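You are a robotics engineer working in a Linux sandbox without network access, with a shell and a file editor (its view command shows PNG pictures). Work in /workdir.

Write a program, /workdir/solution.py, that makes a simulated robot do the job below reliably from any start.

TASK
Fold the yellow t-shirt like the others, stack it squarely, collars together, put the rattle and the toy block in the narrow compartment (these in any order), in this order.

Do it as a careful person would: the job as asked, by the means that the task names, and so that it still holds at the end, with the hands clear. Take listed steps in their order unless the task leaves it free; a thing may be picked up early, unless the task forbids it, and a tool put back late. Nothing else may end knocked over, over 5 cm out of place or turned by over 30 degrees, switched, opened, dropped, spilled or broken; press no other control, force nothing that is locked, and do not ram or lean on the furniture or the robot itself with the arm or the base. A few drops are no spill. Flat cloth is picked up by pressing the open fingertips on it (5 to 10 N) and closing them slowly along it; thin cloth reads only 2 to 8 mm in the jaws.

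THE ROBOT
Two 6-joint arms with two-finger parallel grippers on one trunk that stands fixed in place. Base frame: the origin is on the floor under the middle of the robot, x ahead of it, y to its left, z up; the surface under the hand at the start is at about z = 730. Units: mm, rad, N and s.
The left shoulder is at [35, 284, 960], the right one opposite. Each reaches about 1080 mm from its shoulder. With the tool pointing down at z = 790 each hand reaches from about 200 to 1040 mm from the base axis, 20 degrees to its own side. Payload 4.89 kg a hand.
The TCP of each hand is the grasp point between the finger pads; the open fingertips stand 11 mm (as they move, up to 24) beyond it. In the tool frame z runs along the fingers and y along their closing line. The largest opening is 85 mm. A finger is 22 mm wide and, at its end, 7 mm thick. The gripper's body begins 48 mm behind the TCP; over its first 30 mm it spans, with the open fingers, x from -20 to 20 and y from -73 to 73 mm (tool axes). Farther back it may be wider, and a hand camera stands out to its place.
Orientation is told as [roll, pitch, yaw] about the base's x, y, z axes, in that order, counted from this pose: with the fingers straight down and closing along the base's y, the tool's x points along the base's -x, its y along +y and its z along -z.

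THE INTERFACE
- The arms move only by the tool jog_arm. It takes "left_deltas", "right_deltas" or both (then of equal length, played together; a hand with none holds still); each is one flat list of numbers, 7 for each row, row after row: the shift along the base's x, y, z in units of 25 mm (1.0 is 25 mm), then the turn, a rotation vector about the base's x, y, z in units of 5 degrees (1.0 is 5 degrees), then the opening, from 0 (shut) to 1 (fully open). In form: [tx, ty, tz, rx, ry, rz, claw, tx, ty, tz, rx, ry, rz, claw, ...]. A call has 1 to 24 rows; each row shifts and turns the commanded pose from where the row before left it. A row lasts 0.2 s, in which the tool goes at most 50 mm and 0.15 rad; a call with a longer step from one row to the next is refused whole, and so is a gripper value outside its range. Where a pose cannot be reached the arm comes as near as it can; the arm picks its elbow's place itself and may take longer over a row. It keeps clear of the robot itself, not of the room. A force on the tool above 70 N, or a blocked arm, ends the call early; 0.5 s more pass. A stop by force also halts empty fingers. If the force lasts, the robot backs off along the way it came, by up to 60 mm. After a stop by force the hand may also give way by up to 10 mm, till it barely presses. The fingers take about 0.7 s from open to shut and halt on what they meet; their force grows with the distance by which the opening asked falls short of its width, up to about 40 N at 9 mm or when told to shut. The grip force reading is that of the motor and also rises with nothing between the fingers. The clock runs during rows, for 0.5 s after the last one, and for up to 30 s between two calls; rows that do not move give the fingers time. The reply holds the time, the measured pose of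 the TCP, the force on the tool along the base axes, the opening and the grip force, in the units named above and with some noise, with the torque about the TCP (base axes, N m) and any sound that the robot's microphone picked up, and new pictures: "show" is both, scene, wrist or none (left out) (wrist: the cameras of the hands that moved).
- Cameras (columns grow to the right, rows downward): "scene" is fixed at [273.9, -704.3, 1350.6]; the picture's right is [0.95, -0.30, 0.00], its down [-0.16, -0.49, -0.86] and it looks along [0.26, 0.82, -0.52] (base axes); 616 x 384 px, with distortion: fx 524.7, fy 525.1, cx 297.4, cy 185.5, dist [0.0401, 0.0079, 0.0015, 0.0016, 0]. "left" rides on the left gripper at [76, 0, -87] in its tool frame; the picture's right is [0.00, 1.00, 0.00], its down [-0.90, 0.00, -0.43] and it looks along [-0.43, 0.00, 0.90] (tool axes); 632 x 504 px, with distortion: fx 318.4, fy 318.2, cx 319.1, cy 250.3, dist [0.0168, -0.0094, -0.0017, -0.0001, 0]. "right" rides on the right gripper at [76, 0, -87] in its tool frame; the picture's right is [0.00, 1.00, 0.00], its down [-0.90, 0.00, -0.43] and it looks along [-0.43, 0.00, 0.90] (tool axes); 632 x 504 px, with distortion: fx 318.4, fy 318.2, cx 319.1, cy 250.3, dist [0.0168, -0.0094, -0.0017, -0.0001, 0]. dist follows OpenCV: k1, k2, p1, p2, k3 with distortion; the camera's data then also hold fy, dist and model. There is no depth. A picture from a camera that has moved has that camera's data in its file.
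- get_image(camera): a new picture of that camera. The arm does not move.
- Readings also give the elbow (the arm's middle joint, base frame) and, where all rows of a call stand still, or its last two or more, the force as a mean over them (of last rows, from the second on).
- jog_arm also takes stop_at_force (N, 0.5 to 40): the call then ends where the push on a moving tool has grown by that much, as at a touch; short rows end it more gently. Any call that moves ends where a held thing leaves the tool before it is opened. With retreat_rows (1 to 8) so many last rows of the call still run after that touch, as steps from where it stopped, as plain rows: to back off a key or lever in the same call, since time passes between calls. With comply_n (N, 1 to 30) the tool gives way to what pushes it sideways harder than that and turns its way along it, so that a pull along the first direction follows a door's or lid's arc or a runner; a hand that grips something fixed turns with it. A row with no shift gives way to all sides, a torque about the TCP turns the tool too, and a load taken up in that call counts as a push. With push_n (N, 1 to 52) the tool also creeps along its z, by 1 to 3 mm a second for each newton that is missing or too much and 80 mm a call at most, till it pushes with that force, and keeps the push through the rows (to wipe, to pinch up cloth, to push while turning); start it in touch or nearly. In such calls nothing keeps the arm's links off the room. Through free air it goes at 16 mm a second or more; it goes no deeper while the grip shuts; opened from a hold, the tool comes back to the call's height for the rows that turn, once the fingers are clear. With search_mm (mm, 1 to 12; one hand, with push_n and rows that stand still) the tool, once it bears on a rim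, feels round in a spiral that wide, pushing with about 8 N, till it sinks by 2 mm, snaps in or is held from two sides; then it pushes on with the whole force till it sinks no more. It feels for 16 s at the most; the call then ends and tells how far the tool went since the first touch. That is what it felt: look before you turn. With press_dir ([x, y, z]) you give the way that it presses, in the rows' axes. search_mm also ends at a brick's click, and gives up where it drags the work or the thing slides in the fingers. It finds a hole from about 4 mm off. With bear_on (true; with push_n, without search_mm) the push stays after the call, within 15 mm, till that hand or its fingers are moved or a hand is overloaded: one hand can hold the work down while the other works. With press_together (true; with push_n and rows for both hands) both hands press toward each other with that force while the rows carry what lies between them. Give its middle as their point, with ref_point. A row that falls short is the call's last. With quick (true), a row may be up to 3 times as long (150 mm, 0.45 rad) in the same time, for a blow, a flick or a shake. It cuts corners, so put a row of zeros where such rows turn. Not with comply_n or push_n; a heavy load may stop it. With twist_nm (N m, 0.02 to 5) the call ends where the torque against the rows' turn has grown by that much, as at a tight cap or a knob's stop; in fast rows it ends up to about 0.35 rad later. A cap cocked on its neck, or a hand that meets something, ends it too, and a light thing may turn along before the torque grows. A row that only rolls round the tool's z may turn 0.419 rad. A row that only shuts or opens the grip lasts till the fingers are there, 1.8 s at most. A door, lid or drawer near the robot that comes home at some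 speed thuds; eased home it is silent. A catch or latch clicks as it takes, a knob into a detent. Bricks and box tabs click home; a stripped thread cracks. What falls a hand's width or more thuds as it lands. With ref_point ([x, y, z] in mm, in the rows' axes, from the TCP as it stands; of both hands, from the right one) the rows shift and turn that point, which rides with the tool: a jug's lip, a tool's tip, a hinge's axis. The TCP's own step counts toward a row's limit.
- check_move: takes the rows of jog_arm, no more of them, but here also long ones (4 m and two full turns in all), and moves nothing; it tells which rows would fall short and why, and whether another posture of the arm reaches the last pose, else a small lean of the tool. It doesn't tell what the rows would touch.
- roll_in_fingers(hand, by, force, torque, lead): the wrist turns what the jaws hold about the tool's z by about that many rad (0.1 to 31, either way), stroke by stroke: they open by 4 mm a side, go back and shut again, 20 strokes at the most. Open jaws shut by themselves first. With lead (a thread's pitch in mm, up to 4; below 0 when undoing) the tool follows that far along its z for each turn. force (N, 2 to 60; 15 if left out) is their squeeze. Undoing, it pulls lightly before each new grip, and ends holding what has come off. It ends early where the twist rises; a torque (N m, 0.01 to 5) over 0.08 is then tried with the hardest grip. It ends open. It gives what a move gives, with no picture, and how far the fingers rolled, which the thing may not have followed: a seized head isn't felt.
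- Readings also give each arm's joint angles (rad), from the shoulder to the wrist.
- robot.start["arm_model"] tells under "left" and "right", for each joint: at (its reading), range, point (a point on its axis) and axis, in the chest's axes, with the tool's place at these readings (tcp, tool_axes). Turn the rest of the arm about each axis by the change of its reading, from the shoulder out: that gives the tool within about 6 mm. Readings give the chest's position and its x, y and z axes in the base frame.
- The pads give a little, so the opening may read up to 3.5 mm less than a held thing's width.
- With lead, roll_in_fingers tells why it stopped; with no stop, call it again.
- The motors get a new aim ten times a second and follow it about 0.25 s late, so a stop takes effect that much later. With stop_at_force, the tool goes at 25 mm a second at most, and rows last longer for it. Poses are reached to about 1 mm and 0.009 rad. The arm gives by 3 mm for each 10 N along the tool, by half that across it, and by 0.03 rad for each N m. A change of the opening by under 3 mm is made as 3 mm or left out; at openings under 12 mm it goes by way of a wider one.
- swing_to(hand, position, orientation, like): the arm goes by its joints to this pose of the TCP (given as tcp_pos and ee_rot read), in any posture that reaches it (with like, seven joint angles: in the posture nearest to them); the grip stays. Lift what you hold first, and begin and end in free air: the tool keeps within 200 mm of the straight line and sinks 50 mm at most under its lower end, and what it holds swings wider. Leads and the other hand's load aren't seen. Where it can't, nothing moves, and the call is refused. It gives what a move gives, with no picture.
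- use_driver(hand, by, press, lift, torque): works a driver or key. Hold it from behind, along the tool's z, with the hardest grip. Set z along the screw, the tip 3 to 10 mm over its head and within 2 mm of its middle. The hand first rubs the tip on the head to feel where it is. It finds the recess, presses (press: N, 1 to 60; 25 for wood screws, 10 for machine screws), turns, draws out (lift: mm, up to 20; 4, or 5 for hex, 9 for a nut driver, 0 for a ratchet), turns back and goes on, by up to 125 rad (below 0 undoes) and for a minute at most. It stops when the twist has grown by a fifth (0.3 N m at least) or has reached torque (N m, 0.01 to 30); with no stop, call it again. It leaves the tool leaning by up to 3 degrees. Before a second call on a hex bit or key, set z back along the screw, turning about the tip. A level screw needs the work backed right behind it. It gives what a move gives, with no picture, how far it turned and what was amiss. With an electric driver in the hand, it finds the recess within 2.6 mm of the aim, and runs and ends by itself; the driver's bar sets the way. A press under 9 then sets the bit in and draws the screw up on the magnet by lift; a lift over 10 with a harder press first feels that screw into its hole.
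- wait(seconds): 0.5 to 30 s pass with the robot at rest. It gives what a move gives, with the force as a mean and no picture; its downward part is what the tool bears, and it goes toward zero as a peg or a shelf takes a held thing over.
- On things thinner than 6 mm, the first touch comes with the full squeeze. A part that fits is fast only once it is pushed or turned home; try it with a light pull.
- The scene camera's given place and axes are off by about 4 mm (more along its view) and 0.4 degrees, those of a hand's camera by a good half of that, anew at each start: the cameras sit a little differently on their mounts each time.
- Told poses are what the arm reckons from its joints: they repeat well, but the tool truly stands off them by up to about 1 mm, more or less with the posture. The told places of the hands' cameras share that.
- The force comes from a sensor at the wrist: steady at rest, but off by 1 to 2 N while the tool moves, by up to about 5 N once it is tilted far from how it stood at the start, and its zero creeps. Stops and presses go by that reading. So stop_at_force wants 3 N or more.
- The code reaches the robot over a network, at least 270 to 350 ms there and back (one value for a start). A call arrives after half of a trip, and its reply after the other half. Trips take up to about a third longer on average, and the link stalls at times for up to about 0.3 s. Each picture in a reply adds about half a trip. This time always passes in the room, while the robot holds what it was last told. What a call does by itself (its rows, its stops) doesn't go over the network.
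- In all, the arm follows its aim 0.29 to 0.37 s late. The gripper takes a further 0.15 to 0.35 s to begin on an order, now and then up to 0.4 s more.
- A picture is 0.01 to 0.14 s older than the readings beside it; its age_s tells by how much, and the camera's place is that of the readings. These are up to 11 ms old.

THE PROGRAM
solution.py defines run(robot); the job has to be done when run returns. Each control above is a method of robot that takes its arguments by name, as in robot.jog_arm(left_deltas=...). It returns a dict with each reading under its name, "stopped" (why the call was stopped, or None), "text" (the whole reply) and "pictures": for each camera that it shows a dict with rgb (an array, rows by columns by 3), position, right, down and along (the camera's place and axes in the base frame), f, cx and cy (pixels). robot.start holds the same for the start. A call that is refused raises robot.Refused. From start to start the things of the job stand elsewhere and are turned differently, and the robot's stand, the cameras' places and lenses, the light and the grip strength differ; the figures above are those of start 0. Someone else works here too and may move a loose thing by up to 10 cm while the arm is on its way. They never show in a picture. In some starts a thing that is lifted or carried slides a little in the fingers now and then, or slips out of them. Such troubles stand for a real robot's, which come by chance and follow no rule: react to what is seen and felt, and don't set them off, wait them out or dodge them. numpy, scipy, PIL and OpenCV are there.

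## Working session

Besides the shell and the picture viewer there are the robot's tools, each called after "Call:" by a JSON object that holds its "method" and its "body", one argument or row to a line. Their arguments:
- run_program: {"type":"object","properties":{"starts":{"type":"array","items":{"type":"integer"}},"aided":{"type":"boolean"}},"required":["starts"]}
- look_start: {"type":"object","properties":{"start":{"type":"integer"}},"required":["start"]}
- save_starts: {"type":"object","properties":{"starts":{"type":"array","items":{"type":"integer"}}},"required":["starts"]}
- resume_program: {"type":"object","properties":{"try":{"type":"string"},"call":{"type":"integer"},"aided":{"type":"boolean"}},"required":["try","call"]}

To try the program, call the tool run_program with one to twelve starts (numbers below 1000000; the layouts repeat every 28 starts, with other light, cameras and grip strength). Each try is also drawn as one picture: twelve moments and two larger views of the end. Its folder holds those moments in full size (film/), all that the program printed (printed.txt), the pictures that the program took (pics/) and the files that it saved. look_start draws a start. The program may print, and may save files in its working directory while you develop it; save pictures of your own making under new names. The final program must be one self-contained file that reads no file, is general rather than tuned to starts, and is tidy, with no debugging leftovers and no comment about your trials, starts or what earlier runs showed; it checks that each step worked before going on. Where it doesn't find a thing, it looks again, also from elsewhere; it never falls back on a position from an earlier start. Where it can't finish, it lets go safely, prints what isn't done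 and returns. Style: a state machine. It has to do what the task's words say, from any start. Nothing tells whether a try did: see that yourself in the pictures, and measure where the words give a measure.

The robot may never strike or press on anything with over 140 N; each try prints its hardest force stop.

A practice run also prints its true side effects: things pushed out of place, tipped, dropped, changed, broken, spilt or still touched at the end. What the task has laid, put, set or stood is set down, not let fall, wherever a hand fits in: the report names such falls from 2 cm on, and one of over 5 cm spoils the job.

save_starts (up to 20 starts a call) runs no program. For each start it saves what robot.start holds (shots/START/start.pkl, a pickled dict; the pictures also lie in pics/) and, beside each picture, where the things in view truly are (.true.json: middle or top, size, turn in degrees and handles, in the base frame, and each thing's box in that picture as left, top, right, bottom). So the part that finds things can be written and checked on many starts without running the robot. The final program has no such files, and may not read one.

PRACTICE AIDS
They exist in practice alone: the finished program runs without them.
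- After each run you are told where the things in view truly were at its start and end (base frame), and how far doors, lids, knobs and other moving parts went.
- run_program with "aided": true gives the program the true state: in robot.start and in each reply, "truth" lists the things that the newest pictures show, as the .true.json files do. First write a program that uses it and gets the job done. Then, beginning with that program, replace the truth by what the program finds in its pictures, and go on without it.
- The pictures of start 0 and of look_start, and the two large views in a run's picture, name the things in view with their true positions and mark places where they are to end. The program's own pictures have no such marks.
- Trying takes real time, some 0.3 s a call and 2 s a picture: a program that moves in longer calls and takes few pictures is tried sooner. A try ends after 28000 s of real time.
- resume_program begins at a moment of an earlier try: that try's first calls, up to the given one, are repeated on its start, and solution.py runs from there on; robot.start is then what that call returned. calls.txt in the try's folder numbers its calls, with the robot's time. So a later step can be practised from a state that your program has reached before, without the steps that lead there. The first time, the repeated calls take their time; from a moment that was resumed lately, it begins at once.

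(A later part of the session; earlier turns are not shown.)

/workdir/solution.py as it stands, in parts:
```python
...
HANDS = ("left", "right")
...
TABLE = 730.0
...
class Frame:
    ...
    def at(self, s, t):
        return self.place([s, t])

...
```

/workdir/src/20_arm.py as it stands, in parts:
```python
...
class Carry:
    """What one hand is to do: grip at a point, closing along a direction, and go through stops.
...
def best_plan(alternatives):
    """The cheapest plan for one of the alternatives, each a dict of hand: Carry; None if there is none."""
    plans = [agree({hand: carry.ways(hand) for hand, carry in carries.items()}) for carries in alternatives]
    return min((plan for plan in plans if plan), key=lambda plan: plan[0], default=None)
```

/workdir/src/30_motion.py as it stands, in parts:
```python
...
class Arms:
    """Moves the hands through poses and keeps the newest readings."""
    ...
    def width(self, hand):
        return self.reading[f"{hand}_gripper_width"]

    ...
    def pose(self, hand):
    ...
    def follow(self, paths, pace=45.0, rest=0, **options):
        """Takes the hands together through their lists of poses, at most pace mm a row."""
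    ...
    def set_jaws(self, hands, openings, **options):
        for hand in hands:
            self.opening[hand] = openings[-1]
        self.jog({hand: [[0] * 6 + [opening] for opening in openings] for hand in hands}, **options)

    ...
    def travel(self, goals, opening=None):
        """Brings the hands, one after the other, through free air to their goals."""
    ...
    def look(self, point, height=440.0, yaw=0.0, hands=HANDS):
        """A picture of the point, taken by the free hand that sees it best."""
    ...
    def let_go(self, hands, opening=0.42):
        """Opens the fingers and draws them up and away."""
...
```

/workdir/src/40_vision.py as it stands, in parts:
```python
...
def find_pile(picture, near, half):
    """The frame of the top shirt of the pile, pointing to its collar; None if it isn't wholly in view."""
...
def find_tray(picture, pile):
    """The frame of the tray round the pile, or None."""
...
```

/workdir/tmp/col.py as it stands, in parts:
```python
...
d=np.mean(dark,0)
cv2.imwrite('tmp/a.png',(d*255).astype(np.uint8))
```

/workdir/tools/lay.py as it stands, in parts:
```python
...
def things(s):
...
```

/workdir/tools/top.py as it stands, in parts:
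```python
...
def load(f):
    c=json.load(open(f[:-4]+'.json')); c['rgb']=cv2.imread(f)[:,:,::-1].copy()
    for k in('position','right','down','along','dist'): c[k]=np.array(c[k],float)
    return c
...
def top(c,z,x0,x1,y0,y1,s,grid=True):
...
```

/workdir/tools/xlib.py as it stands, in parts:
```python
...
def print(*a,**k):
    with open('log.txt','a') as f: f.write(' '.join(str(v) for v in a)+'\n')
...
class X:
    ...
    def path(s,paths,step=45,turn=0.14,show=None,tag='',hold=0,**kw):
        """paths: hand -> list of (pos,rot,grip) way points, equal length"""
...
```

```bash
cd /workdir; cat tools/lay.py tools/top.py tools/g.py; cat tools/xlib.py | head -150; cat tools/mk.sh tools/lg.sh; python3 - <<'E'
import sys;sys.path.insert(0,'tools')
from lay import *
for s in range(28):
    T=things(s)
    print(s,{k[:10]:[round(v) for v in t['centre'][:2]]+[round(t.get('yaw',0))] for k,t in T.items() if 'centre' in t})
E
```

```text
import json,glob,numpy as np
def things(s):
    T={}
    for f in glob.glob(f'/workdir/shots/{s}/pics/000_*.true.json'):
        for t in json.load(open(f))['things']:
            k=t['name']
            if k=='folded baby t-shirt' and t['centre'][2]<755: k='lower'
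            T[k]=t
    return T
#!/usr/bin/env python3
# top.py out z x0 x1 y0 y1 scale pics...   top view: up = +x, left = +y
import sys,cv2,numpy as np,json,os
def load(f):
    c=json.load(open(f[:-4]+'.json')); c['rgb']=cv2.imread(f)[:,:,::-1].copy()
    for k in('position','right','down','along','dist'): c[k]=np.array(c[k],float)
    return c
def proj(c,P):
    d=P-c['position']; z=d@c['along']; z=np.where(z>1,z,np.nan)
    x=d@c['right']/z;y=d@c['down']/z
    k1,k2,p1,p2,k3=c['dist'];r=x*x+y*y; r=np.where(r<3,r,np.nan)
    s=1+r*(k1+r*(k2+r*k3))
    return np.stack([c['cx']+c['f']*(x*s+2*p1*x*y+p2*(r+2*x*x)),c['cy']+c['fy']*(y*s+p1*(r+2*y*y)+2*p2*x*y)],-1)
def top(c,z,x0,x1,y0,y1,s,grid=True):
    xs=np.arange(x1,x0,-1/s);ys=np.arange(y1,y0,-1/s)
    Y,Xx=np.meshgrid(ys,xs);uv=np.nan_to_num(proj(c,np.stack([Xx,Y,Xx*0+z],-1)),nan=-9).astype(np.float32)
    im=cv2.remap(c['rgb'],uv[...,0],uv[...,1],cv2.INTER_CUBIC)[:,:,::-1].copy()
    if grid:
        for x in range(int(np.ceil(x0/50))*50,int(x1)+1,50):
            for y in range(int(np.ceil(y0/50))*50,int(y1)+1,50):
                cv2.drawMarker(im,(int((y1-y)*s),int((x1-x)*s)),(0,0,255),cv2.MARKER_CROSS,5)
            cv2.putText(im,str(x),(0,int((x1-x)*s)+4),0,0.35,(255,255,255),1)
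        for y in range(int(np.ceil(y0/50))*50,int(y1)+1,50):
            cv2.putText(im,str(y),(int((y1-y)*s)-10,im.shape[0]-4),0,0.35,(255,255,255),1)
    return im
if __name__=='__main__':
    a=sys.argv; v=[float(t) for t in a[2:8]]
    ims=[top(load(f),*v) for f in a[8:]]
    cols=max(1,min(len(ims),1700//ims[0].shape[1]))
    while len(ims)%cols: ims.append(ims[0]*0)
    cv2.imwrite(a[1],np.vstack([np.hstack(ims[i:i+cols]) for i in range(0,len(ims),cols)]))
#!/usr/bin/env python3
# grid: g.py out cols scale files...
import sys,cv2,numpy as np,os
out,cols,sc=sys.argv[1],int(sys.argv[2]),float(sys.argv[3])
ims=[]
for f in sys.argv[4:]:
    im=cv2.imread(f)
    if im is None: continue
    im=cv2.resize(im,None,fx=sc,fy=sc,interpolation=cv2.INTER_AREA if sc<1 else cv2.INTER_CUBIC)
    t=os.path.basename(f)[:-4]
    if f.startswith('runs/') and len({a.split('/')[1] for a in sys.argv[4:]})>1: t=f.split('/')[1]+' '+t
    cv2.putText(im,t,(3,14),0,0.45,(0,0,0),3);cv2.putText(im,t,(3,14),0,0.45,(255,255,255),1)
    ims.append(im)
H=max(i.shape[0] for i in ims);W=max(i.shape[1] for i in ims)
ims=[cv2.copyMakeBorder(i,0,H-i.shape[0],0,W-i.shape[1],0) for i in ims]
cols=min(cols,len(ims))
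while len(ims)%cols: ims.append(ims[0]*0)
cv2.imwrite(out,np.vstack([np.hstack(ims[i:i+cols]) for i in range(0,len(ims),cols)]))
import math, time, pickle, os
import numpy as np, cv2
from scipy.spatial.transform import Rotation as Rot
HANDS=('left','right')
R0=np.diag([-1.,1.,-1.])
_LOG=[]
def print(*a,**k):
    with open('log.txt','a') as f: f.write(' '.join(str(v) for v in a)+'\n')
def rpy(r,p,y): return Rot.from_euler('xyz',[r,p,y])
def D(a): return math.radians(a)
class X:
    def __init__(s,robot):
        s.r=robot; s.last=robot.start; s.n=0
        s.grip={h:(1.0 if robot.start[h+'_gripper_width']>80 else (0.0 if robot.start[h+'_gripper_width']<15 else robot.start[h+'_gripper_width']/85)) for h in HANDS}
    def pos(s,h): return np.array(s.last[h+'_tcp_pos'],float)
    def rot(s,h): return rpy(*s.last[h+'_ee_rot'])
    def log(s,tag=''):
        l=s.last
        print(tag,'t=%.1f'%l['clock'],*['%s p%s r%s F%s w%.1f g%.1f'%(h[0],l[h+'_tcp_pos'],l[h+'_ee_rot'],l[h+'_contact_force'],l[h+'_gripper_width'],l[h+'_gripper_force']) for h in HANDS],l['stopped'] or '',[(k,v) for k,v in l.items() if ' hand ' in k or 'short' in k],'[%.0fs]'%(time.time()-T0),flush=True)
        for t in l.get('truth',[]) or []:
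            if t['name']=='baby t-shirt' and l.get('pictures'): print('    ',{k:v for k,v in t.items() if k not in('name','box')})
    def path(s,paths,step=45,turn=0.14,show=None,tag='',hold=0,**kw):
        """paths: hand -> list of (pos,rot,grip) way points, equal length"""
        hs=list(paths); cur={h:(s.pos(h),s.rot(h)) for h in hs}; rows={h:[] for h in hs}
        for k in range(len(paths[hs[0]])):
            n=1; seg={}
            for h in hs:
                p,r,g=(list(paths[h][k])+[None,None])[:3]
                p=cur[h][0] if p is None else np.array(p,float); r=cur[h][1] if r is None else r
                if g is not None: s.grip[h]=g
                dp=p-cur[h][0]; dr=(r*cur[h][1].inv()).as_rotvec()
                seg[h]=(dp,dr); cur[h]=(p,r)
                n=max(n,math.ceil(np.linalg.norm(dp)/step),math.ceil(np.linalg.norm(dr)/turn))
            for h in hs:
                rows[h]+=[list(seg[h][0]/n/25)+list(seg[h][1]/n/D(5))+[s.grip[h]]]*n
        for h in hs: rows[h]+=[[0]*6+[s.grip[h]]]*hold
        N=len(rows[hs[0]])
        for i in range(0,N,24):
            a={h+'_deltas':[float(v) for r in rows[h][i:i+24] for v in r] for h in hs}
            if show and i+24>=N: a['show']=show
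            s.last=s.r.jog_arm(**a,**kw)
            if s.last['stopped']: break
        s.log(tag); 
        if show: s.keep(tag)
        return s.last
    def go(s,left=None,right=None,**kw):
        return s.path({h:[v] for h,v in (('left',left),('right',right)) if v is not None},**kw)
    def rows(s,tag='',**kw):
        s.last=s.r.jog_arm(**kw); s.log(tag)
        if kw.get('show'): s.keep(tag)
        return s.last
    def keep(s,tag):
        pass
    def pic(s,c,tag=''):
        r=s.r.get_image(camera=c); 
        if 'left_tcp_pos' in r: s.last=r
        s.log('pic '+c+' '+tag)
        return r['pictures'][c]
T0=time.time()

def flat(rows): return [float(v) for q in rows for v in q]
def shut(x,hs,force=6,steps=(0.5,0),show=None):
    a={}
    for h in hs:
        op=x.grip[h]
        a[h+'_deltas']=flat([[0]*6+[op]]*2+[[0]*6+[op*k] for k in steps]); x.grip[h]=0
    x.rows(**a,push_n=force,tag='close',**({'show':show} if show else {}))
def pinch(x,h,p,r,op=0.35,z0=800,force=6,z1=760,show=None,steps=(0.5,0)):
    x.path({h:[([p[0],p[1],z0],r,op),([p[0],p[1],z1],r,op)]},tag='above')
    shut(x,[h],force,steps,show)
def shirt(x):
    return [t for t in x.last['truth'] if t['name']=='baby t-shirt'][0]
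def Y(a): return rpy(0,0,D(a))
LOOK=rpy(0,D(22),0)
def unit(v): v=np.array(v,float); return v/np.linalg.norm(v)
def own(x,i,inw=16):
    t=shirt(x); p=np.array(t['own_corners'][i][:2]); return p+unit(np.array(t['centre'][:2])-p)*inw
def release(x,hs,up=60):
    x.path({h:[(None,None,0.4),(None,None,0.4),(None,None,0.4),(x.pos(h)+[0,0,up],None,0.4)] for h in hs},tag='release')
def look(x,h,p,z=1020):
    x.go(**{h:([p[0]+10,p[1],z],LOOK,1.0)},show='wrist',tag='look')
def arc(a,b,h,n=6,zend=762,r0=None,r1=None):
    a=np.array(a[:2],float);b=np.array(b[:2],float);out=[]
    for i in range(1,n+1):
        t=i/n;p=a+(b-a)*(1-math.cos(math.pi*t))/2
        r=None if r1 is None else Rot.from_rotvec((r1*r0.inv()).as_rotvec()*t)*r0
        out.append(([p[0],p[1],756+(zend-756)*t+h*math.sin(math.pi*t)],r))
    return out
def pinch2(x,P,R,op=0.35,z0=820,z1=760,force=6):
    x.path({h:[([P[h][0],P[h][1],z0],R[h],op),([P[h][0],P[h][1],z1],)] for h in P},tag='above')
    shut(x,list(P),force)
def park(x,h): x.go(**{h:([420,-330 if h=='right' else 520,1000],Y(0))})
def lean(yaw,a): return rpy(D(a),0,0)*Y(yaw)
BASE={'left':np.array([60,420,960.]),'right':np.array([60,-420,960.])}
def stretch(h,p,r):
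    z=r.apply([0,0,-1.]); w=np.array(p,float)-242*z-BASE[h]
    s=1 if h=='left' else -1
    a=math.atan2(w[1],w[0])+s*math.asin(min(1,133/np.hypot(w[0],w[1])))
    f=np.array([math.cos(a),math.sin(a),0]); n=np.array([-f[1],f[0],0])
    e=unit(np.cross(z,n)); 
    if e@f<0 and z[2]<0: e=-e
    q=w-100*e
    return math.hypot(q@f,q[2])
def reach(h,p,r,lim=800):
    d=unit([p[0]-BASE[h][0],p[1]-BASE[h][1],0]); ax=np.cross([0,0,-1.],d)
    for t in range(0,56,2):
        q=Rot.from_rotvec(ax*D(t))*r
        if stretch(h,p,q)<lim: break
    return q
def tri(a,b,h,zend=766,z0=758):
    a=np.array(a[:2],float);b=np.array(b[:2],float)
    return [([*(a+(b-a)*t),z0+(zend-z0)*t+h*k],) for t,k in ((0.02,0.08),(0.36,0.92),(0.5,1),(0.64,0.92),(0.98,0.1),(1,0))]
#!/bin/bash
# usage: mk.sh < body   -> solution.py = xlib + body
cat /workdir/tools/xlib.py - > /workdir/solution.py
python3 -m py_compile /workdir/solution.py
#!/bin/bash
grep -v "'centre'" /workdir/runs/$1/log.txt | sed 's/ r\[[^]]*\]//g; s/ \[\] / /; s/ F\[[^,]*,[^,]*,/ Fz[/g' | cut -c1-${2:-170}
0 {'baby t-shi': [420, -149, 0], 'rattle': [728, 197, 7], 'toy block': [597, 210, 83], 'folded bab': [696, -248, -97], 'lower': [693, -250, -100], 'gift tray': [701, -196, -98], 'square pla': [650, 490, -90]}
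1 {'baby t-shi': [628, -180, 0], 'rattle': [1045, 66, -5], 'toy block': [849, 222, 108], 'napkin': [613, 548, 0], 'tealight h': [570, 800, -90], 'folded bab': [869, -162, -88], 'lower': [865, -159, -91], 'gift tray': [865, -110, -89], 'walnut blo': [685, 758, -90]}
2 {'baby t-shi': [414, -217, 0], 'rattle': [708, 54, 21], 'toy block': [902, 224, 135], 'folded bab': [696, -350, -96], 'lower': [693, -352, -99], 'gift tray': [700, -299, -97], 'square pla': [650, 490, -90], 'napkin': [413, 498, 0], 'boxwood sp': [643, 641, -90]}
3 {'baby t-shi': [574, -260, 0], 'rattle': [896, 131, -24], 'toy block': [733, 136, -23], 'napkin': [563, 448, 0], 'folded bab': [854, -276, -82], 'lower': [851, -269, -85], 'gift tray': [845, -225, -83], 'square pla': [800, 440, -90], 'boxwood sp': [793, 591, -90]}
4 {'baby t-shi': [518, -124, 0], 'rattle': [905, 137, -39], 'toy block': [760, 128, 79], 'folded bab': [807, -206, -83], 'lower': [805, -199, -86], 'gift tray': [799, -155, -84], 'napkin': [513, 598, 0], 'square pla': [750, 590, -90]}
5 {'baby t-shi': [553, -290, 0], 'rattle': [981, 45, -3], 'toy block': [802, 258, -26], 'napkin': [563, 448, 0], 'square pla': [800, 440, -90], 'folded bab': [852, -312, -74], 'lower': [849, -304, -77], 'gift tray': [837, -263, -76]}
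6 {'baby t-shi': [532, -231, 0], 'rattle': [958, 7, 14], 'toy block': [858, 224, -136], 'folded bab': [797, -345, -92], 'lower': [794, -344, -95], 'gift tray': [797, -293, -93], 'napkin': [513, 498, 0]}
7 {'baby t-shi': [408, 216, 0], 'rattle': [677, 362, -4], 'toy block': [895, 265, 92], 'folded bab': [713, 56, -87], 'lower': [710, 59, -90], 'gift tray': [709, 107, -88]}
8 {'baby t-shi': [479, -191, 0], 'rattle': [785, 45, -22], 'toy block': [695, 125, 6], 'folded bab': [738, -276, -100], 'lower': [734, -280, -102], 'gift tray': [745, -225, -101], 'square pla': [700, 440, -90], 'napkin': [463, 448, 0]}
9 {'baby t-shi': [378, -275, 0], 'rattle': [829, -79, -35], 'toy block': [607, 67, 112], 'folded bab': [662, -375, -92], 'lower': [658, -374, -94], 'gift tray': [662, -323, -93], 'square pla': [600, 440, -90]}
10 {'baby t-shi': [616, -183, 0], 'rattle': [1030, -59, 26], 'toy block': [828, 105, -79], 'folded bab': [873, -356, -96], 'lower': [869, -359, -99], 'napkin': [613, 448, 0]}
11 {'baby t-shi': [368, -73, 0], 'rattle': [755, 85, 11], 'toy block': [822, 150, -177], 'folded bab': [678, -235, -83], 'lower': [676, -229, -86], 'gift tray': [671, -185, -84], 'square pla': [600, 540, -90], 'boxwood sp': [593, 690, -90], 'leaflet': [829, 640, -90]}
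12 {'baby t-shi': [471, -170, 0], 'rattle': [848, 109, -1], 'toy block': [719, 156, -99], 'folded bab': [728, -208, -81], 'lower': [726, -200, -83], 'gift tray': [718, -157, -82], 'square pla': [700, 540, -90]}
13 {'baby t-shi': [581, -261, 0], 'rattle': [982, 3, 22], 'toy block': [830, 96, -25], 'folded bab': [847, -321, -90], 'napkin': [563, 448, 0], 'lower': [844, -319, -93]}
14 {'baby t-shi': [364, -167, 0], 'rattle': [714, 125, 14], 'toy block': [658, 235, 20], 'folded bab': [653, -202, -78], 'lower': [650, -194, -81], 'gift tray': [641, -152, -79], 'square pla': [600, 540, -90]}
15 {'baby t-shi': [402, -219, 0], 'rattle': [671, 202, -47], 'toy block': [712, 76, 113], 'folded bab': [666, -239, -86], 'lower': [664, -234, -88], 'gift tray': [660, -188, -87], 'napkin': [413, 498, 0], 'square pla': [650, 490, -90]}
16 {'baby t-shi': [323, -119, 0], 'rattle': [626, 160, -4], 'toy block': [581, 311, -66], 'folded bab': [601, -180, -97], 'lower': [598, -182, -99], 'gift tray': [606, -128, -98], 'square pla': [550, 590, -90], 'napkin': [313, 598, 0]}
17 {'baby t-shi': [316, -68, 0], 'rattle': [690, 245, -8], 'toy block': [679, 383, 26], 'folded bab': [593, -172, -109], 'lower': [590, -174, -112], 'gift tray': [608, -123, -111], 'square pla': [550, 590, -90]}
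18 {'baby t-shi': [491, -214, 0], 'rattle': [861, 56, 16], 'toy block': [836, 171, 3], 'folded bab': [741, -351, -92], 'lower': [738, -351, -95], 'gift tray': [742, -300, -94], 'napkin': [463, 448, 0], 'square pla': [700, 440, -90]}
19 {'baby t-shi': [620, -177, 0], 'rattle': [866, 22, 0], 'toy block': [1073, 182, 163], 'napkin': [613, 448, 0], 'square pla': [850, 440, -90], 'folded bab': [926, -356, -78], 'lower': [923, -347, -81], 'gift tray': [914, -305, -79], 'boxwood sp': [843, 591, -90], 'billy butt': [789, 623, -90]}
20 {'baby t-shi': [313, -121, 0], 'rattle': [703, 19, 0], 'toy block': [807, 0, 165], 'folded bab': [553, -261, -88], 'lower': [549, -258, -90], 'gift tray': [549, -210, -89], 'square pla': [550, 490, -90]}
21 {'baby t-shi': [516, -337, 0], 'rattle': [804, 62, -26], 'toy block': [940, 146, 131], 'folded bab': [797, -372, -76], 'lower': [794, -364, -78], 'gift tray': [783, -322, -77], 'napkin': [513, 398, 0]}
22 {'baby t-shi': [340, -156, 0], 'rattle': [573, 106, -14], 'toy block': [803, 82, -178], 'folded bab': [555, -217, -91], 'lower': [551, -216, -93], 'gift tray': [554, -166, -92]}
23 {'baby t-shi': [526, -37, 0], 'rattle': [912, 212, 27], 'toy block': [824, 414, 41], 'folded bab': [824, -172, -91], 'lower': [820, -171, -93], 'gift tray': [823, -121, -92], 'square pla': [750, 590, -90], 'napkin': [513, 598, 0]}
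24 {'baby t-shi': [405, -134, 0], 'rattle': [908, -42, -11], 'toy block': [914, 67, 15], 'folded bab': [666, -238, -87], 'lower': [663, -234, -90], 'gift tray': [662, -187, -88]}
25 {'baby t-shi': [508, -112, 0], 'rattle': [891, 237, -4], 'toy block': [791, 188, -10], 'square pla': [750, 590, -90], 'napkin': [513, 598, 0], 'folded bab': [788, -151, -87], 'boxwood sp': [743, 740, -90], 'lower': [785, -147, -89], 'gift tray': [783, -100, -88], 'billy butt': [690, 773, -90]}
26 {'baby t-shi': [493, -113, 0], 'rattle': [820, 316, -6], 'toy block': [974, 223, 80], 'folded bab': [836, -209, -78], 'lower': [834, -201, -80], 'gift tray': [824, -159, -79], 'napkin': [513, 598, 0], 'square pla': [750, 590, -90], 'boxwood sp': [743, 740, -90]}
27 {'baby t-shi': [411, 226, 0], 'rattle': [708, 533, -30], 'toy block': [807, 583, 111], 'folded bab': [687, 162, -103], 'lower': [683, 158, -105], 'gift tray': [696, 213, -104]}
```

View /workdir/start0/pics/000_scene.png

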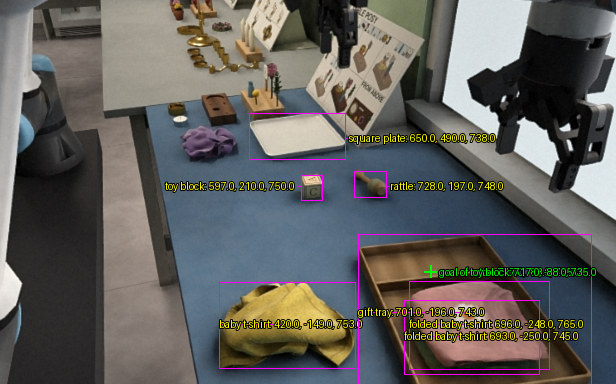

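```bash
cd /workdir; cat > tmp/heaps.py <<'E'
import sys;sys.path.insert(0,'tools')
from lay import *
from top import *
ims=[]
for s in range(28):
    T=things(s);t=T['baby t-shirt'];x,y=t['centre'][:2]
    best=None
    for h in('left','right'):
        c=load(f'shots/{s}/pics/000_{h}.png');d=np.hypot(*(c['position'][:2]-[x+150,y]))
        if best is None or d<best[0]:best=d,c
    im=top(best[1],740,x-150,x+150,y-170,y+170,0.72,grid=False)
    for i,p in enumerate(t['own_corners']):
        cv2.putText(im,str(i),(int((y+170-p[1])*.72)-4,int((x+150-p[0])*.72)+4),0,0.5,(0,0,255),2)
    cv2.putText(im,str(s),(2,14),0,0.5,(255,255,255),1)
    ims.append(im)
cv2.imwrite('tmp/a.png',np.vstack([np.hstack(ims[i:i+7]) for i in range(0,28,7)]))
print({k:v for k,v in t.items()})
E
python3 tmp/heaps.py; ls runs/008_start2/pics runs/011_start2/pics runs/009_start2/pics runs/010_start2/pics | grep png | tr '\n' ' '; cat runs/011_start2/calls.txt | head -30
```

```text
{'name': 'baby t-shirt', 'centre': [411.0, 226.0, 753.0], 'corners': [[444.0, 121.0, 738.0], [483.0, 274.0, 732.0], [366.0, 306.0, 738.0], [304.0, 213.0, 733.0]], 'top_z': 800.0, 'own_corners': [[465.0, 277.0, 765.0], [451.0, 126.0, 732.0], [313.0, 222.0, 731.0], [450.0, 298.0, 757.0]], 'lies_open': 0.25, 'neck': [463.0, 288.0, 732.0], 'box': [39, 70, 177, 228]}
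000_left.png 000_right.png 000_scene.png 010_left.png 015_left.png 015_right.png 015_scene.png 019_right.png 024_left.png 024_right.png 024_scene.png 029_right.png 031_right.png 036_scene.png 041_left.png 044_left.png 051_left.png 051_right.png 055_left.png 062_left.png 062_right.png 066_left.png 020_right.png 028_scene.png 035_left.png 1 2.9 s jog_arm
2 5.5 s jog_arm
3 13.4 s jog_arm
4 18.8 s jog_arm
5 23.9 s jog_arm
6 27.3 s jog_arm
7 31.3 s jog_arm
8 39.0 s jog_arm
9 42.9 s jog_arm
10 47.0 s jog_arm
11 49.6 s jog_arm
12 52.1 s jog_arm
13 54.9 s jog_arm
14 58.1 s jog_arm
15 60.2 s jog_arm
16 67.8 s jog_arm
17 71.8 s jog_arm
18 76.0 s jog_arm
19 78.7 s jog_arm
20 81.1 s jog_arm
21 83.8 s jog_arm
22 86.4 s jog_arm
```

View /workdir/tmp/a.png

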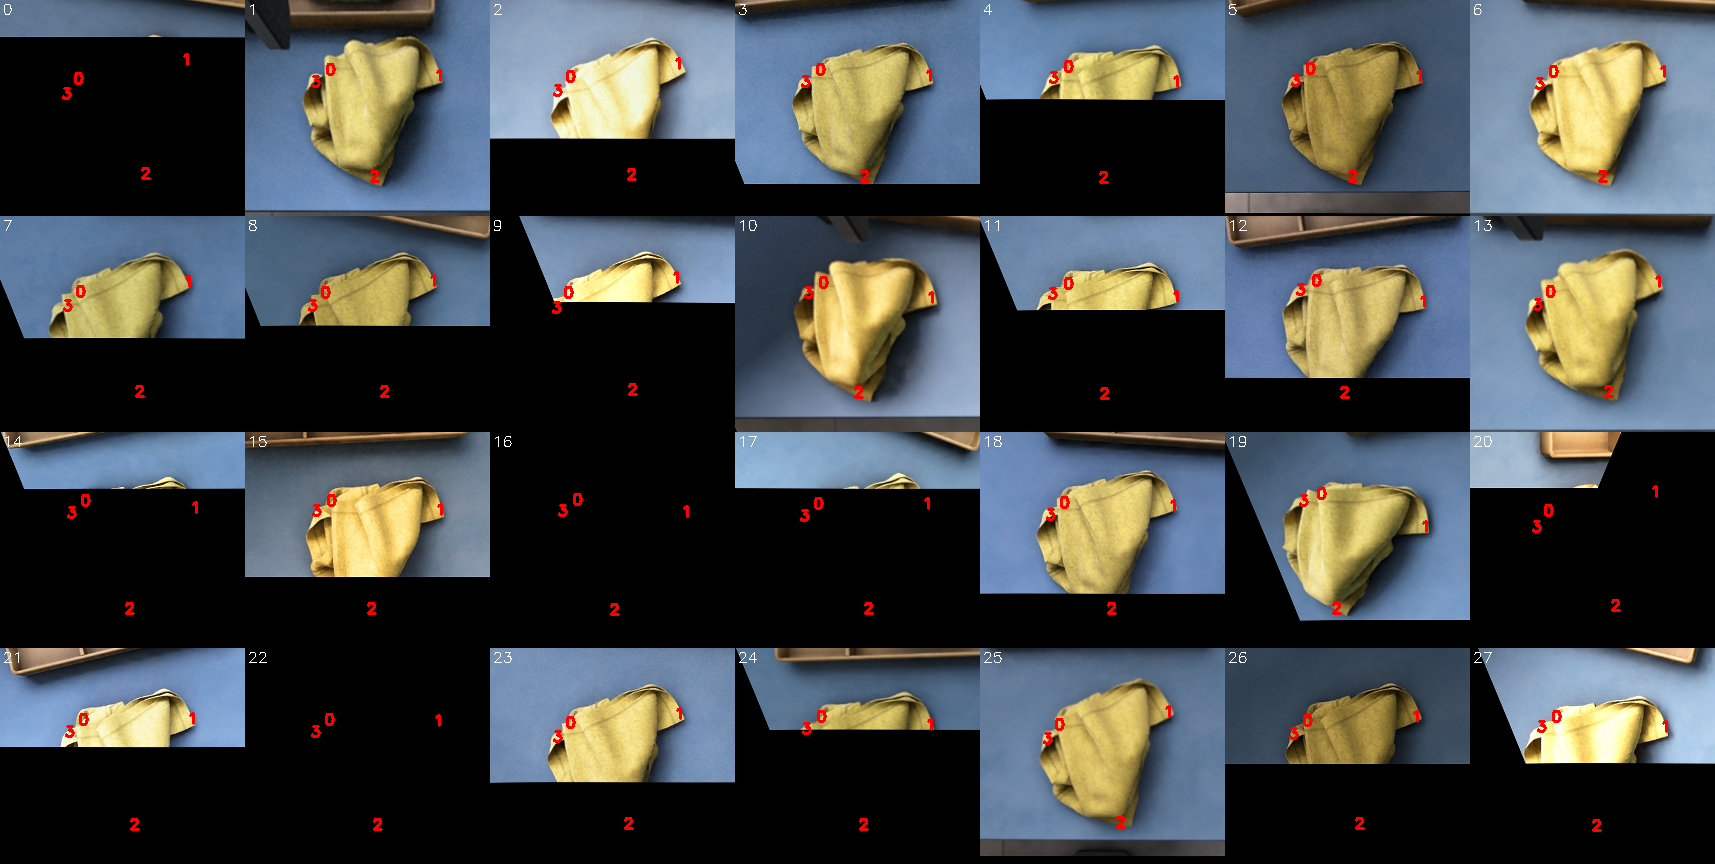

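```bash
cd /workdir; ls runs/008_start2/pics/*.png runs/008_start30/pics/*.png runs/011_start2/pics/*.png runs/012_start2/pics/*.png runs/017_start2/pics/*.png| tr '\n' ' '; cat runs/008_start2/calls.txt | tr '\n' ';'; python3 tools/top.py tmp/a.png 732 230 830 -350 450 0.7 runs/008_start2/pics/0[1-9]*_{left,right}.png runs/011_start2/pics/0[1-9]*_{left,right}.png 2>&1 | tail -1
```

```text
runs/008_start2/pics/000_left.png runs/008_start2/pics/000_right.png runs/008_start2/pics/000_scene.png runs/008_start2/pics/010_left.png runs/008_start2/pics/015_left.png runs/008_start2/pics/015_right.png runs/008_start2/pics/015_scene.png runs/008_start2/pics/019_right.png runs/008_start2/pics/024_left.png runs/008_start2/pics/024_right.png runs/008_start2/pics/024_scene.png runs/008_start2/pics/029_right.png runs/008_start30/pics/000_left.png runs/008_start30/pics/000_right.png runs/008_start30/pics/000_scene.png runs/008_start30/pics/009_left.png runs/008_start30/pics/014_left.png runs/008_start30/pics/014_right.png runs/008_start30/pics/014_scene.png runs/008_start30/pics/018_right.png runs/008_start30/pics/022_left.png runs/008_start30/pics/022_right.png runs/008_start30/pics/022_scene.png runs/008_start30/pics/027_right.png runs/011_start2/pics/020_right.png runs/011_start2/pics/028_scene.png runs/011_start2/pics/035_left.png runs/012_start2/pics/037_left.png runs/012_start2/pics/044_left.png runs/012_start2/pics/044_right.png runs/012_start2/pics/049_left.png runs/012_start2/pics/056_left.png runs/012_start2/pics/056_right.png runs/012_start2/pics/060_left.png runs/017_start2/pics/063_left.png runs/017_start2/pics/073_left.png runs/017_start2/pics/078_scene.png runs/017_start2/pics/079_scene.png runs/017_start2/pics/080_scene.png runs/017_start2/pics/081_left.png runs/017_start2/pics/081_right.png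 runs/017_start2/pics/081_scene.png runs/017_start2/pics/084_right.png runs/017_start2/pics/085_scene.png 1 2.9 s jog_arm;2 5.5 s jog_arm;3 13.4 s jog_arm;4 18.8 s jog_arm;5 23.9 s jog_arm;6 27.3 s jog_arm;7 31.3 s jog_arm;8 39.0 s jog_arm;9 42.9 s jog_arm;10 47.0 s jog_arm;11 49.6 s jog_arm;12 52.1 s jog_arm;13 55.1 s jog_arm;14 62.9 s jog_arm;15 67.0 s jog_arm;16 71.3 s jog_arm;17 74.1 s jog_arm;18 77.5 s jog_arm;19 81.0 s jog_arm;
```

```bash
cd /workdir; python3 tools/top.py tmp/a.png 732 230 830 -350 450 0.7 runs/008_start2/pics/{010_left,019_right,029_right}.png runs/008_start30/pics/{009_left,018_right,027_right}.png runs/011_start2/pics/{020_right,035_left}.png runs/012_start2/pics/{049_left,060_left}.png runs/017_start2/pics/{063_left,073_left}.png
```

```text
(no output)
```

View /workdir/tmp/a.png

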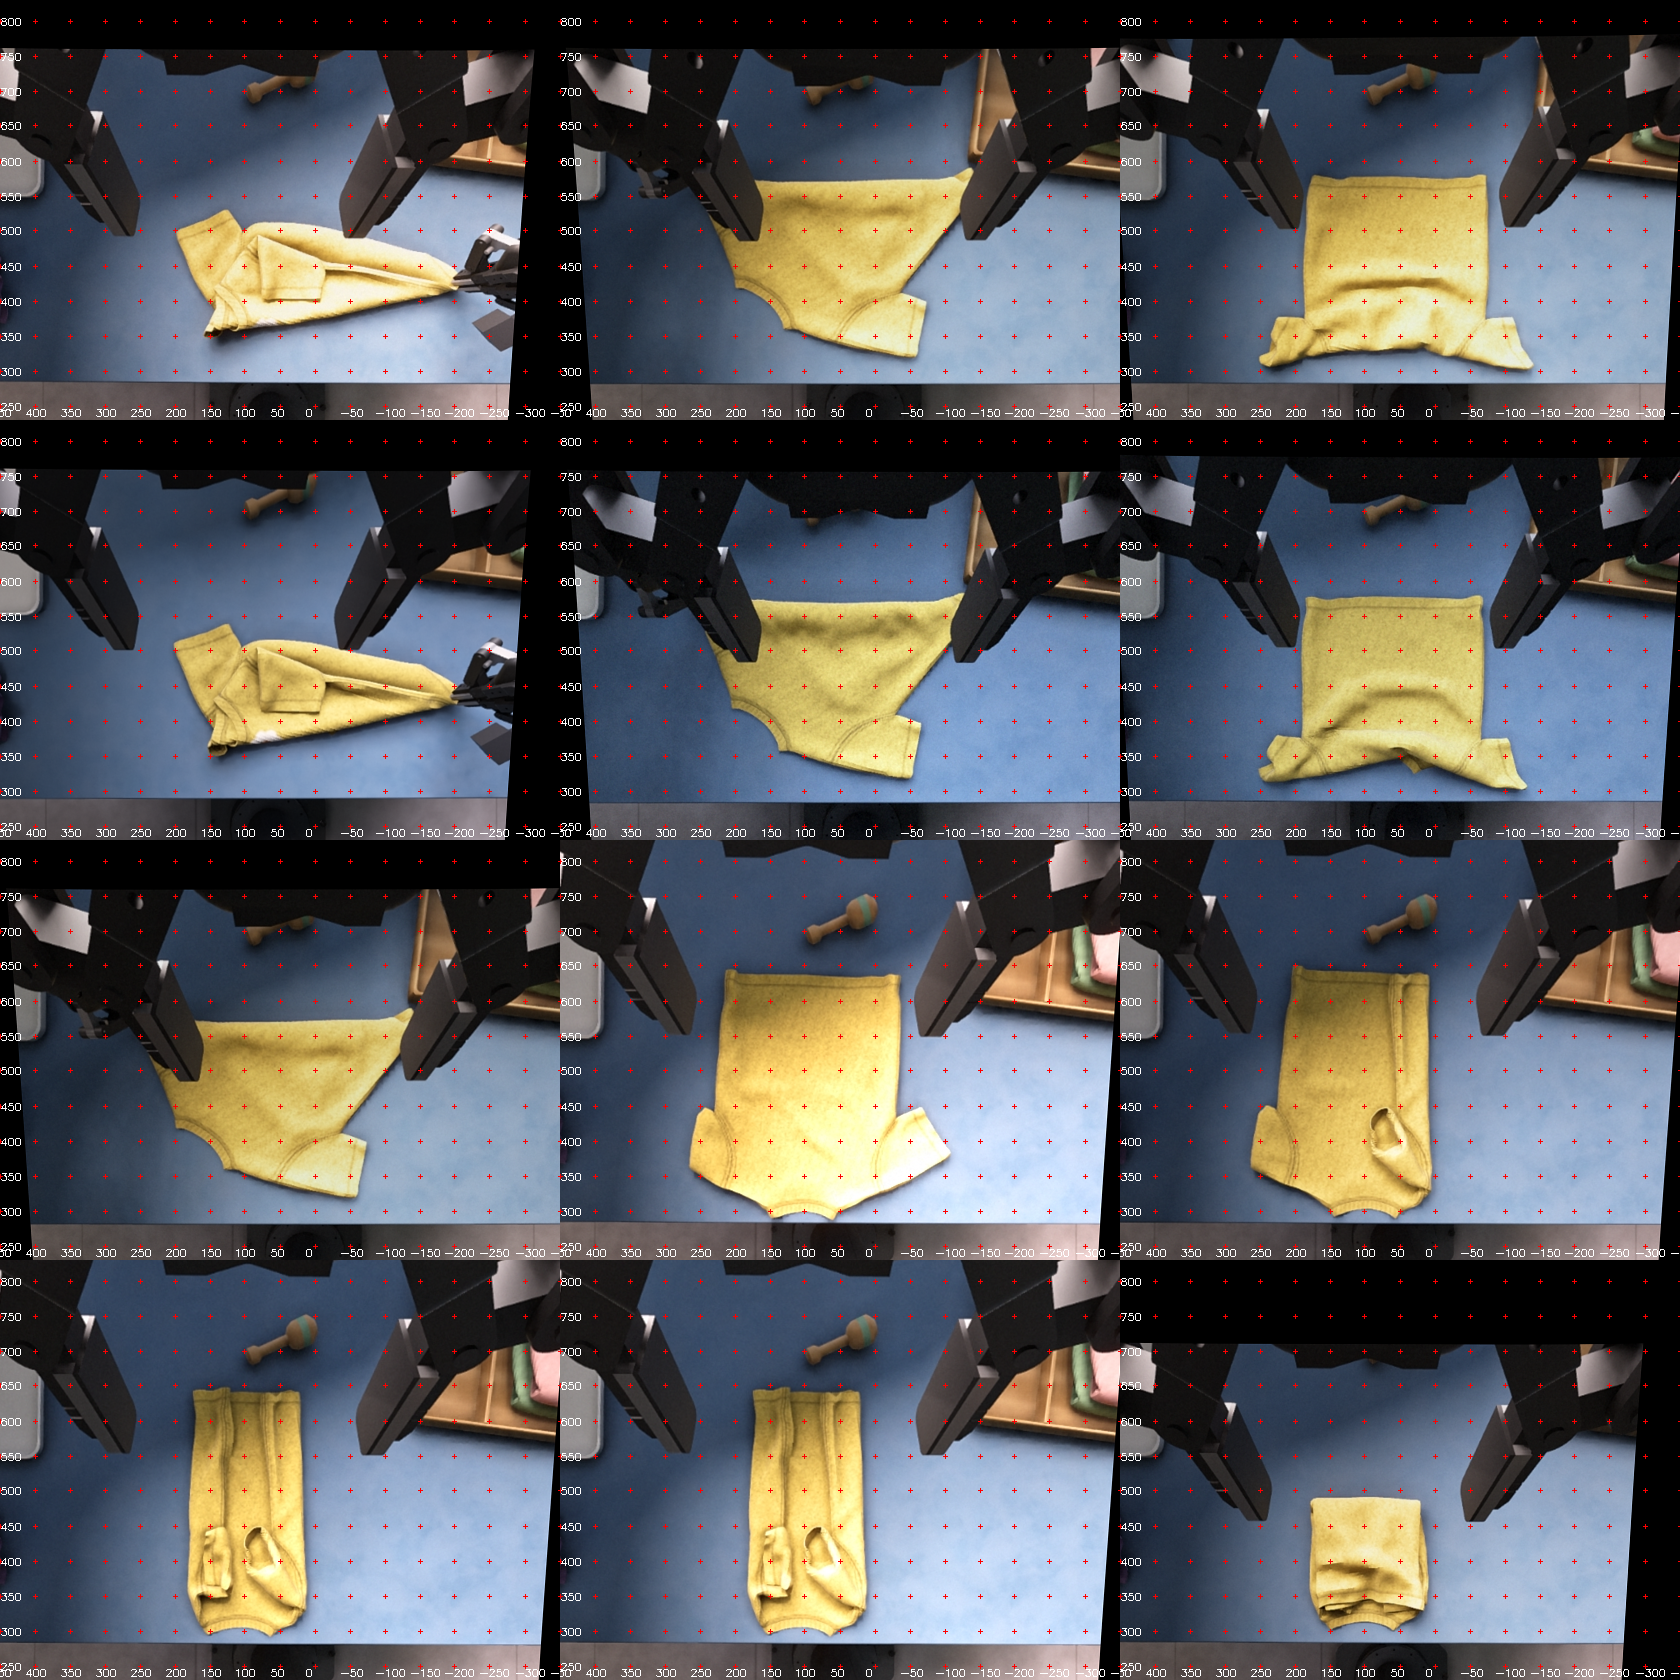

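```bash
cd /workdir; cat > tools/xb.sh <<'E'
#!/bin/bash
# experiment build: src 10..40 + body on stdin
cat /workdir/src/[1-4]0_*.py - > /workdir/solution.py
python3 -m py_compile /workdir/solution.py
E
chmod +x tools/xb.sh; tools/xb.sh <<'E'
def log(*a):
    with open('log.txt','a') as f: f.write(' '.join(str(v) for v in a)+'\n')
def run(robot):
    arms=Arms(robot)
    T={t['name']:t for t in robot.start['truth']}
    near=np.array(T['folded baby t-shirt']['centre'][:2])
    def see():
        pic=arms.look(near+[60,50],420)
        pile=find_pile(pic,near,220); tray=find_tray(pic,pile)
        log('pile',pile.origin,math.degrees(pile.angle),'tray',tray.origin,math.degrees(tray.angle),[(t['name'],t['centre'],t.get('yaw')) for t in arms.reading['truth']])
        return tray
    tray=see()
    shift=np.array([-90,40.]) if tray.origin[1]<0 else np.array([110,0.])
    for k in (1,-1):
        p=tray.at(-30,62)
        plan=best_plan([{h:Carry(p,tray.angle+math.pi/2,[(p+k*shift,TABLE+36,0)],z=TABLE+36)} for h in HANDS])[1]
        (h,poses),=plan.items(); log(h,np.round(poses,2))
        arms.travel({h:poses[0]},0.3)
        log(arms.follow({h:[poses[1]]},stop_at_force=8),arms.pose(h),arms.reading[h+'_contact_force'])
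        arms.set_jaws([h],[0.0,0.0])
        log('w',arms.width(h),arms.reading[h+'_contact_force'])
        robot.get_image(camera=h)
        log(arms.follow({h:[poses[2]]},stop_at_force=20),arms.pose(h),arms.reading[h+'_contact_force'],arms.reading[h+'_ft_torque'])
        arms.let_go([h],0.3)
        tray=see()
E
```

```text
(no output)
```

Call:
{"method": "run_program", "body": {
  "starts": [19,27],
  "aided": true
}}

```text
start 19: the program crashed; ended at 7 s after 3 calls; force stops 0; side effects: none; picture: runs/021_start19/film.png
truly, at the start (base frame, mm): baby t-shirt middle [620.0, -177.0, 753.0], its own corners (two of the hem, then the upper outer ends) [[683.0, -139.0, 765.0], [638.0, -284.0, 732.0], [524.0, -160.0, 731.0], [673.0, -115.0, 757.0]], the middle of its top edge [684.0, -128.0, 732.0], 25% lying open; rattle middle [866.0, 22.0, 748.0], turned 0.0 degrees; narrow compartment top [894.0, -197.0, 735.0], turned -79.0 degrees; toy block middle [1073.0, 182.0, 750.0], turned 163.0 degrees; napkin middle [613.0, 448.0, 748.0], its own corners [[638.0, 469.0, 731.0], [676.0, 403.0, 769.0], [611.0, 411.0, 781.0], [596.0, 537.0, 731.0]], 15% lying open; square plate middle [850.0, 440.0, 738.0], turned -90.0 degrees; folded baby t-shirt middle [926.0, -356.0, 765.0], turned -78.0 degrees; folded baby t-shirt middle [923.0, -347.0, 745.0], turned -81.0 degrees; gift tray middle [914.0, -305.0, 743.0], turned -79.0 degrees; boxwood sprig middle [843.0, 591.0, 798.0], turned -90.0 degrees; billy button flower middle [789.0, 623.0, 769.0], turned -90.0 degrees
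truly, at the end (base frame, mm): baby t-shirt middle [620.0, -177.0, 753.0], its own corners (two of the hem, then the upper outer ends) [[683.0, -139.0, 765.0], [638.0, -284.0, 732.0], [524.0, -160.0, 731.0], [673.0, -115.0, 757.0]], the middle of its top edge [684.0, -128.0, 732.0], 25% lying open; rattle middle [866.0, 22.0, 748.0], turned 0.0 degrees; narrow compartment top [894.0, -197.0, 735.0], turned -79.0 degrees; toy block middle [1073.0, 182.0, 750.0], turned 163.0 degrees; folded baby t-shirt middle [926.0, -356.0, 765.0], turned -78.0 degrees; folded baby t-shirt middle [923.0, -347.0, 745.0], turned -81.0 degrees; gift tray middle [914.0, -305.0, 743.0], turned -79.0 degrees
Traceback (most recent call last):
  File "solution.py", line 659, in run
    tray=see()
  File "solution.py", line 657, in see
    log('pile',pile.origin,math.degrees(pile.angle),'tray',tray.origin,math.degrees(tray.angle),[(t['name'],t['centre'],t.get('yaw')) for t in arms.reading['truth']])
                                                                                                            ~^^^^^^^^^^
KeyError: 'centre'

start 27: the program crashed; ended at 8 s after 3 calls; force stops 0; side effects: none; picture: runs/021_start27/film.png
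truly, at the start (base frame, mm): baby t-shirt middle [411.0, 226.0, 753.0], its own corners (two of the hem, then the upper outer ends) [[465.0, 277.0, 765.0], [451.0, 126.0, 732.0], [313.0, 222.0, 731.0], [450.0, 298.0, 757.0]], the middle of its top edge [463.0, 288.0, 732.0], 25% lying open; rattle middle [708.0, 533.0, 748.0], turned -30.0 degrees; narrow compartment top [722.0, 319.0, 735.0], turned -104.0 degrees; toy block middle [807.0, 583.0, 750.0], turned 111.0 degrees; folded baby t-shirt middle [687.0, 162.0, 765.0], turned -103.0 degrees; folded baby t-shirt middle [683.0, 158.0, 745.0], turned -105.0 degrees; gift tray middle [696.0, 213.0, 743.0], turned -104.0 degrees
truly, at the end (base frame, mm): baby t-shirt middle [411.0, 226.0, 753.0], its own corners (two of the hem, then the upper outer ends) [[465.0, 277.0, 765.0], [451.0, 126.0, 732.0], [313.0, 222.0, 731.0], [450.0, 298.0, 757.0]], the middle of its top edge [463.0, 288.0, 732.0], 25% lying open; rattle middle [708.0, 533.0, 748.0], turned -30.0 degrees; narrow compartment top [722.0, 319.0, 735.0], turned -104.0 degrees; toy block middle [807.0, 583.0, 750.0], turned 111.0 degrees; folded baby t-shirt middle [687.0, 162.0, 765.0], turned -103.0 degrees; folded baby t-shirt middle [683.0, 158.0, 745.0], turned -105.0 degrees; gift tray middle [696.0, 213.0, 743.0], turned -104.0 degrees
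Traceback (most recent call last):
  File "solution.py", line 659, in run
    tray=see()
  File "solution.py", line 657, in see
    log('pile',pile.origin,math.degrees(pile.angle),'tray',tray.origin,math.degrees(tray.angle),[(t['name'],t['centre'],t.get('yaw')) for t in arms.reading['truth']])
                                                                                                            ~^^^^^^^^^^
KeyError: 'centre'
```

```bash
cd /workdir; sed -i "s/(t\['name'\],t\['centre'\],t.get('yaw')) for t in arms.reading\['truth'\]/(t['name'][:6],t.get('centre'),t.get('yaw')) for t in arms.reading['truth'] if t['name'][:4] in('fold','gift')/; s/np.array(\[-90,40.\])/np.array([-45,60.])/" solution.py; tail -22 solution.py > tmp/x_tray.py
```

```text
(no output)
```

Call:
{"method": "run_program", "body": {
  "starts": [19,27],
  "aided": true
}}

```text
start 19: the program crashed; ended at 7 s after 3 calls; force stops 0; side effects: none; picture: runs/022_start19/film.png
truly, at the start (base frame, mm): baby t-shirt middle [620.0, -177.0, 753.0], its own corners (two of the hem, then the upper outer ends) [[683.0, -139.0, 765.0], [638.0, -284.0, 732.0], [524.0, -160.0, 731.0], [673.0, -115.0, 757.0]], the middle of its top edge [684.0, -128.0, 732.0], 25% lying open; rattle middle [866.0, 22.0, 748.0], turned 0.0 degrees; narrow compartment top [894.0, -197.0, 735.0], turned -79.0 degrees; toy block middle [1073.0, 182.0, 750.0], turned 163.0 degrees; napkin middle [613.0, 448.0, 748.0], its own corners [[638.0, 469.0, 731.0], [676.0, 403.0, 769.0], [611.0, 411.0, 781.0], [596.0, 537.0, 731.0]], 15% lying open; square plate middle [850.0, 440.0, 738.0], turned -90.0 degrees; folded baby t-shirt middle [926.0, -356.0, 765.0], turned -78.0 degrees; folded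 baby t-shirt middle [923.0, -347.0, 745.0], turned -81.0 degrees; gift tray middle [914.0, -305.0, 743.0], turned -79.0 degrees; boxwood sprig middle [843.0, 591.0, 798.0], turned -90.0 degrees; billy button flower middle [789.0, 623.0, 769.0], turned -90.0 degrees
truly, at the end (base frame, mm): baby t-shirt middle [620.0, -177.0, 753.0], its own corners (two of the hem, then the upper outer ends) [[683.0, -139.0, 765.0], [638.0, -284.0, 732.0], [524.0, -160.0, 731.0], [673.0, -115.0, 757.0]], the middle of its top edge [684.0, -128.0, 732.0], 25% lying open; rattle middle [866.0, 22.0, 748.0], turned 0.0 degrees; narrow compartment top [894.0, -197.0, 735.0], turned -79.0 degrees; toy block middle [1073.0, 182.0, 750.0], turned 163.0 degrees; folded baby t-shirt middle [926.0, -356.0, 765.0], turned -78.0 degrees; folded baby t-shirt middle [923.0, -347.0, 745.0], turned -81.0 degrees; gift tray middle [914.0, -305.0, 743.0], turned -79.0 degrees
Traceback (most recent call last):
  File "solution.py", line 665, in run
    arms.travel({h:poses[0]},0.3)
    ~~~~~~~~~~~^^^^^^^^^^^^^^^^^^
  File "solution.py", line 349, in travel
    routes = self.routes_to(goals)
  File "solution.py", line 339, in routes_to
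    here, routes = {hand: self.pose(hand) for hand in HANDS}, []
                          ~~~~~~~~~^^^^^^
  File "solution.py", line 291, in pose
    turn = Rotation.from_euler("xyz", self.reading[f"{hand}_ee_rot"]).as_matrix()
                                      ~~~~~~~~~~~~^^^^^^^^^^^^^^^^^^
KeyError: 'left_ee_rot'

start 27: the program crashed; ended at 8 s after 3 calls; force stops 0; side effects: none; picture: runs/022_start27/film.png
truly, at the start (base frame, mm): baby t-shirt middle [411.0, 226.0, 753.0], its own corners (two of the hem, then the upper outer ends) [[465.0, 277.0, 765.0], [451.0, 126.0, 732.0], [313.0, 222.0, 731.0], [450.0, 298.0, 757.0]], the middle of its top edge [463.0, 288.0, 732.0], 25% lying open; rattle middle [708.0, 533.0, 748.0], turned -30.0 degrees; narrow compartment top [722.0, 319.0, 735.0], turned -104.0 degrees; toy block middle [807.0, 583.0, 750.0], turned 111.0 degrees; folded baby t-shirt middle [687.0, 162.0, 765.0], turned -103.0 degrees; folded baby t-shirt middle [683.0, 158.0, 745.0], turned -105.0 degrees; gift tray middle [696.0, 213.0, 743.0], turned -104.0 degrees
truly, at the end (base frame, mm): baby t-shirt middle [411.0, 226.0, 753.0], its own corners (two of the hem, then the upper outer ends) [[465.0, 277.0, 765.0], [451.0, 126.0, 732.0], [313.0, 222.0, 731.0], [450.0, 298.0, 757.0]], the middle of its top edge [463.0, 288.0, 732.0], 25% lying open; rattle middle [708.0, 533.0, 748.0], turned -30.0 degrees; narrow compartment top [722.0, 319.0, 735.0], turned -104.0 degrees; toy block middle [807.0, 583.0, 750.0], turned 111.0 degrees; folded baby t-shirt middle [687.0, 162.0, 765.0], turned -103.0 degrees; folded baby t-shirt middle [683.0, 158.0, 745.0], turned -105.0 degrees; gift tray middle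 [696.0, 213.0, 743.0], turned -104.0 degrees
Traceback (most recent call last):
  File "solution.py", line 665, in run
    arms.travel({h:poses[0]},0.3)
    ~~~~~~~~~~~^^^^^^^^^^^^^^^^^^
  File "solution.py", line 349, in travel
    routes = self.routes_to(goals)
  File "solution.py", line 339, in routes_to
    here, routes = {hand: self.pose(hand) for hand in HANDS}, []
                          ~~~~~~~~~^^^^^^
  File "solution.py", line 291, in pose
    turn = Rotation.from_euler("xyz", self.reading[f"{hand}_ee_rot"]).as_matrix()
                                      ~~~~~~~~~~~~^^^^^^^^^^^^^^^^^^
KeyError: 'left_ee_rot'
```

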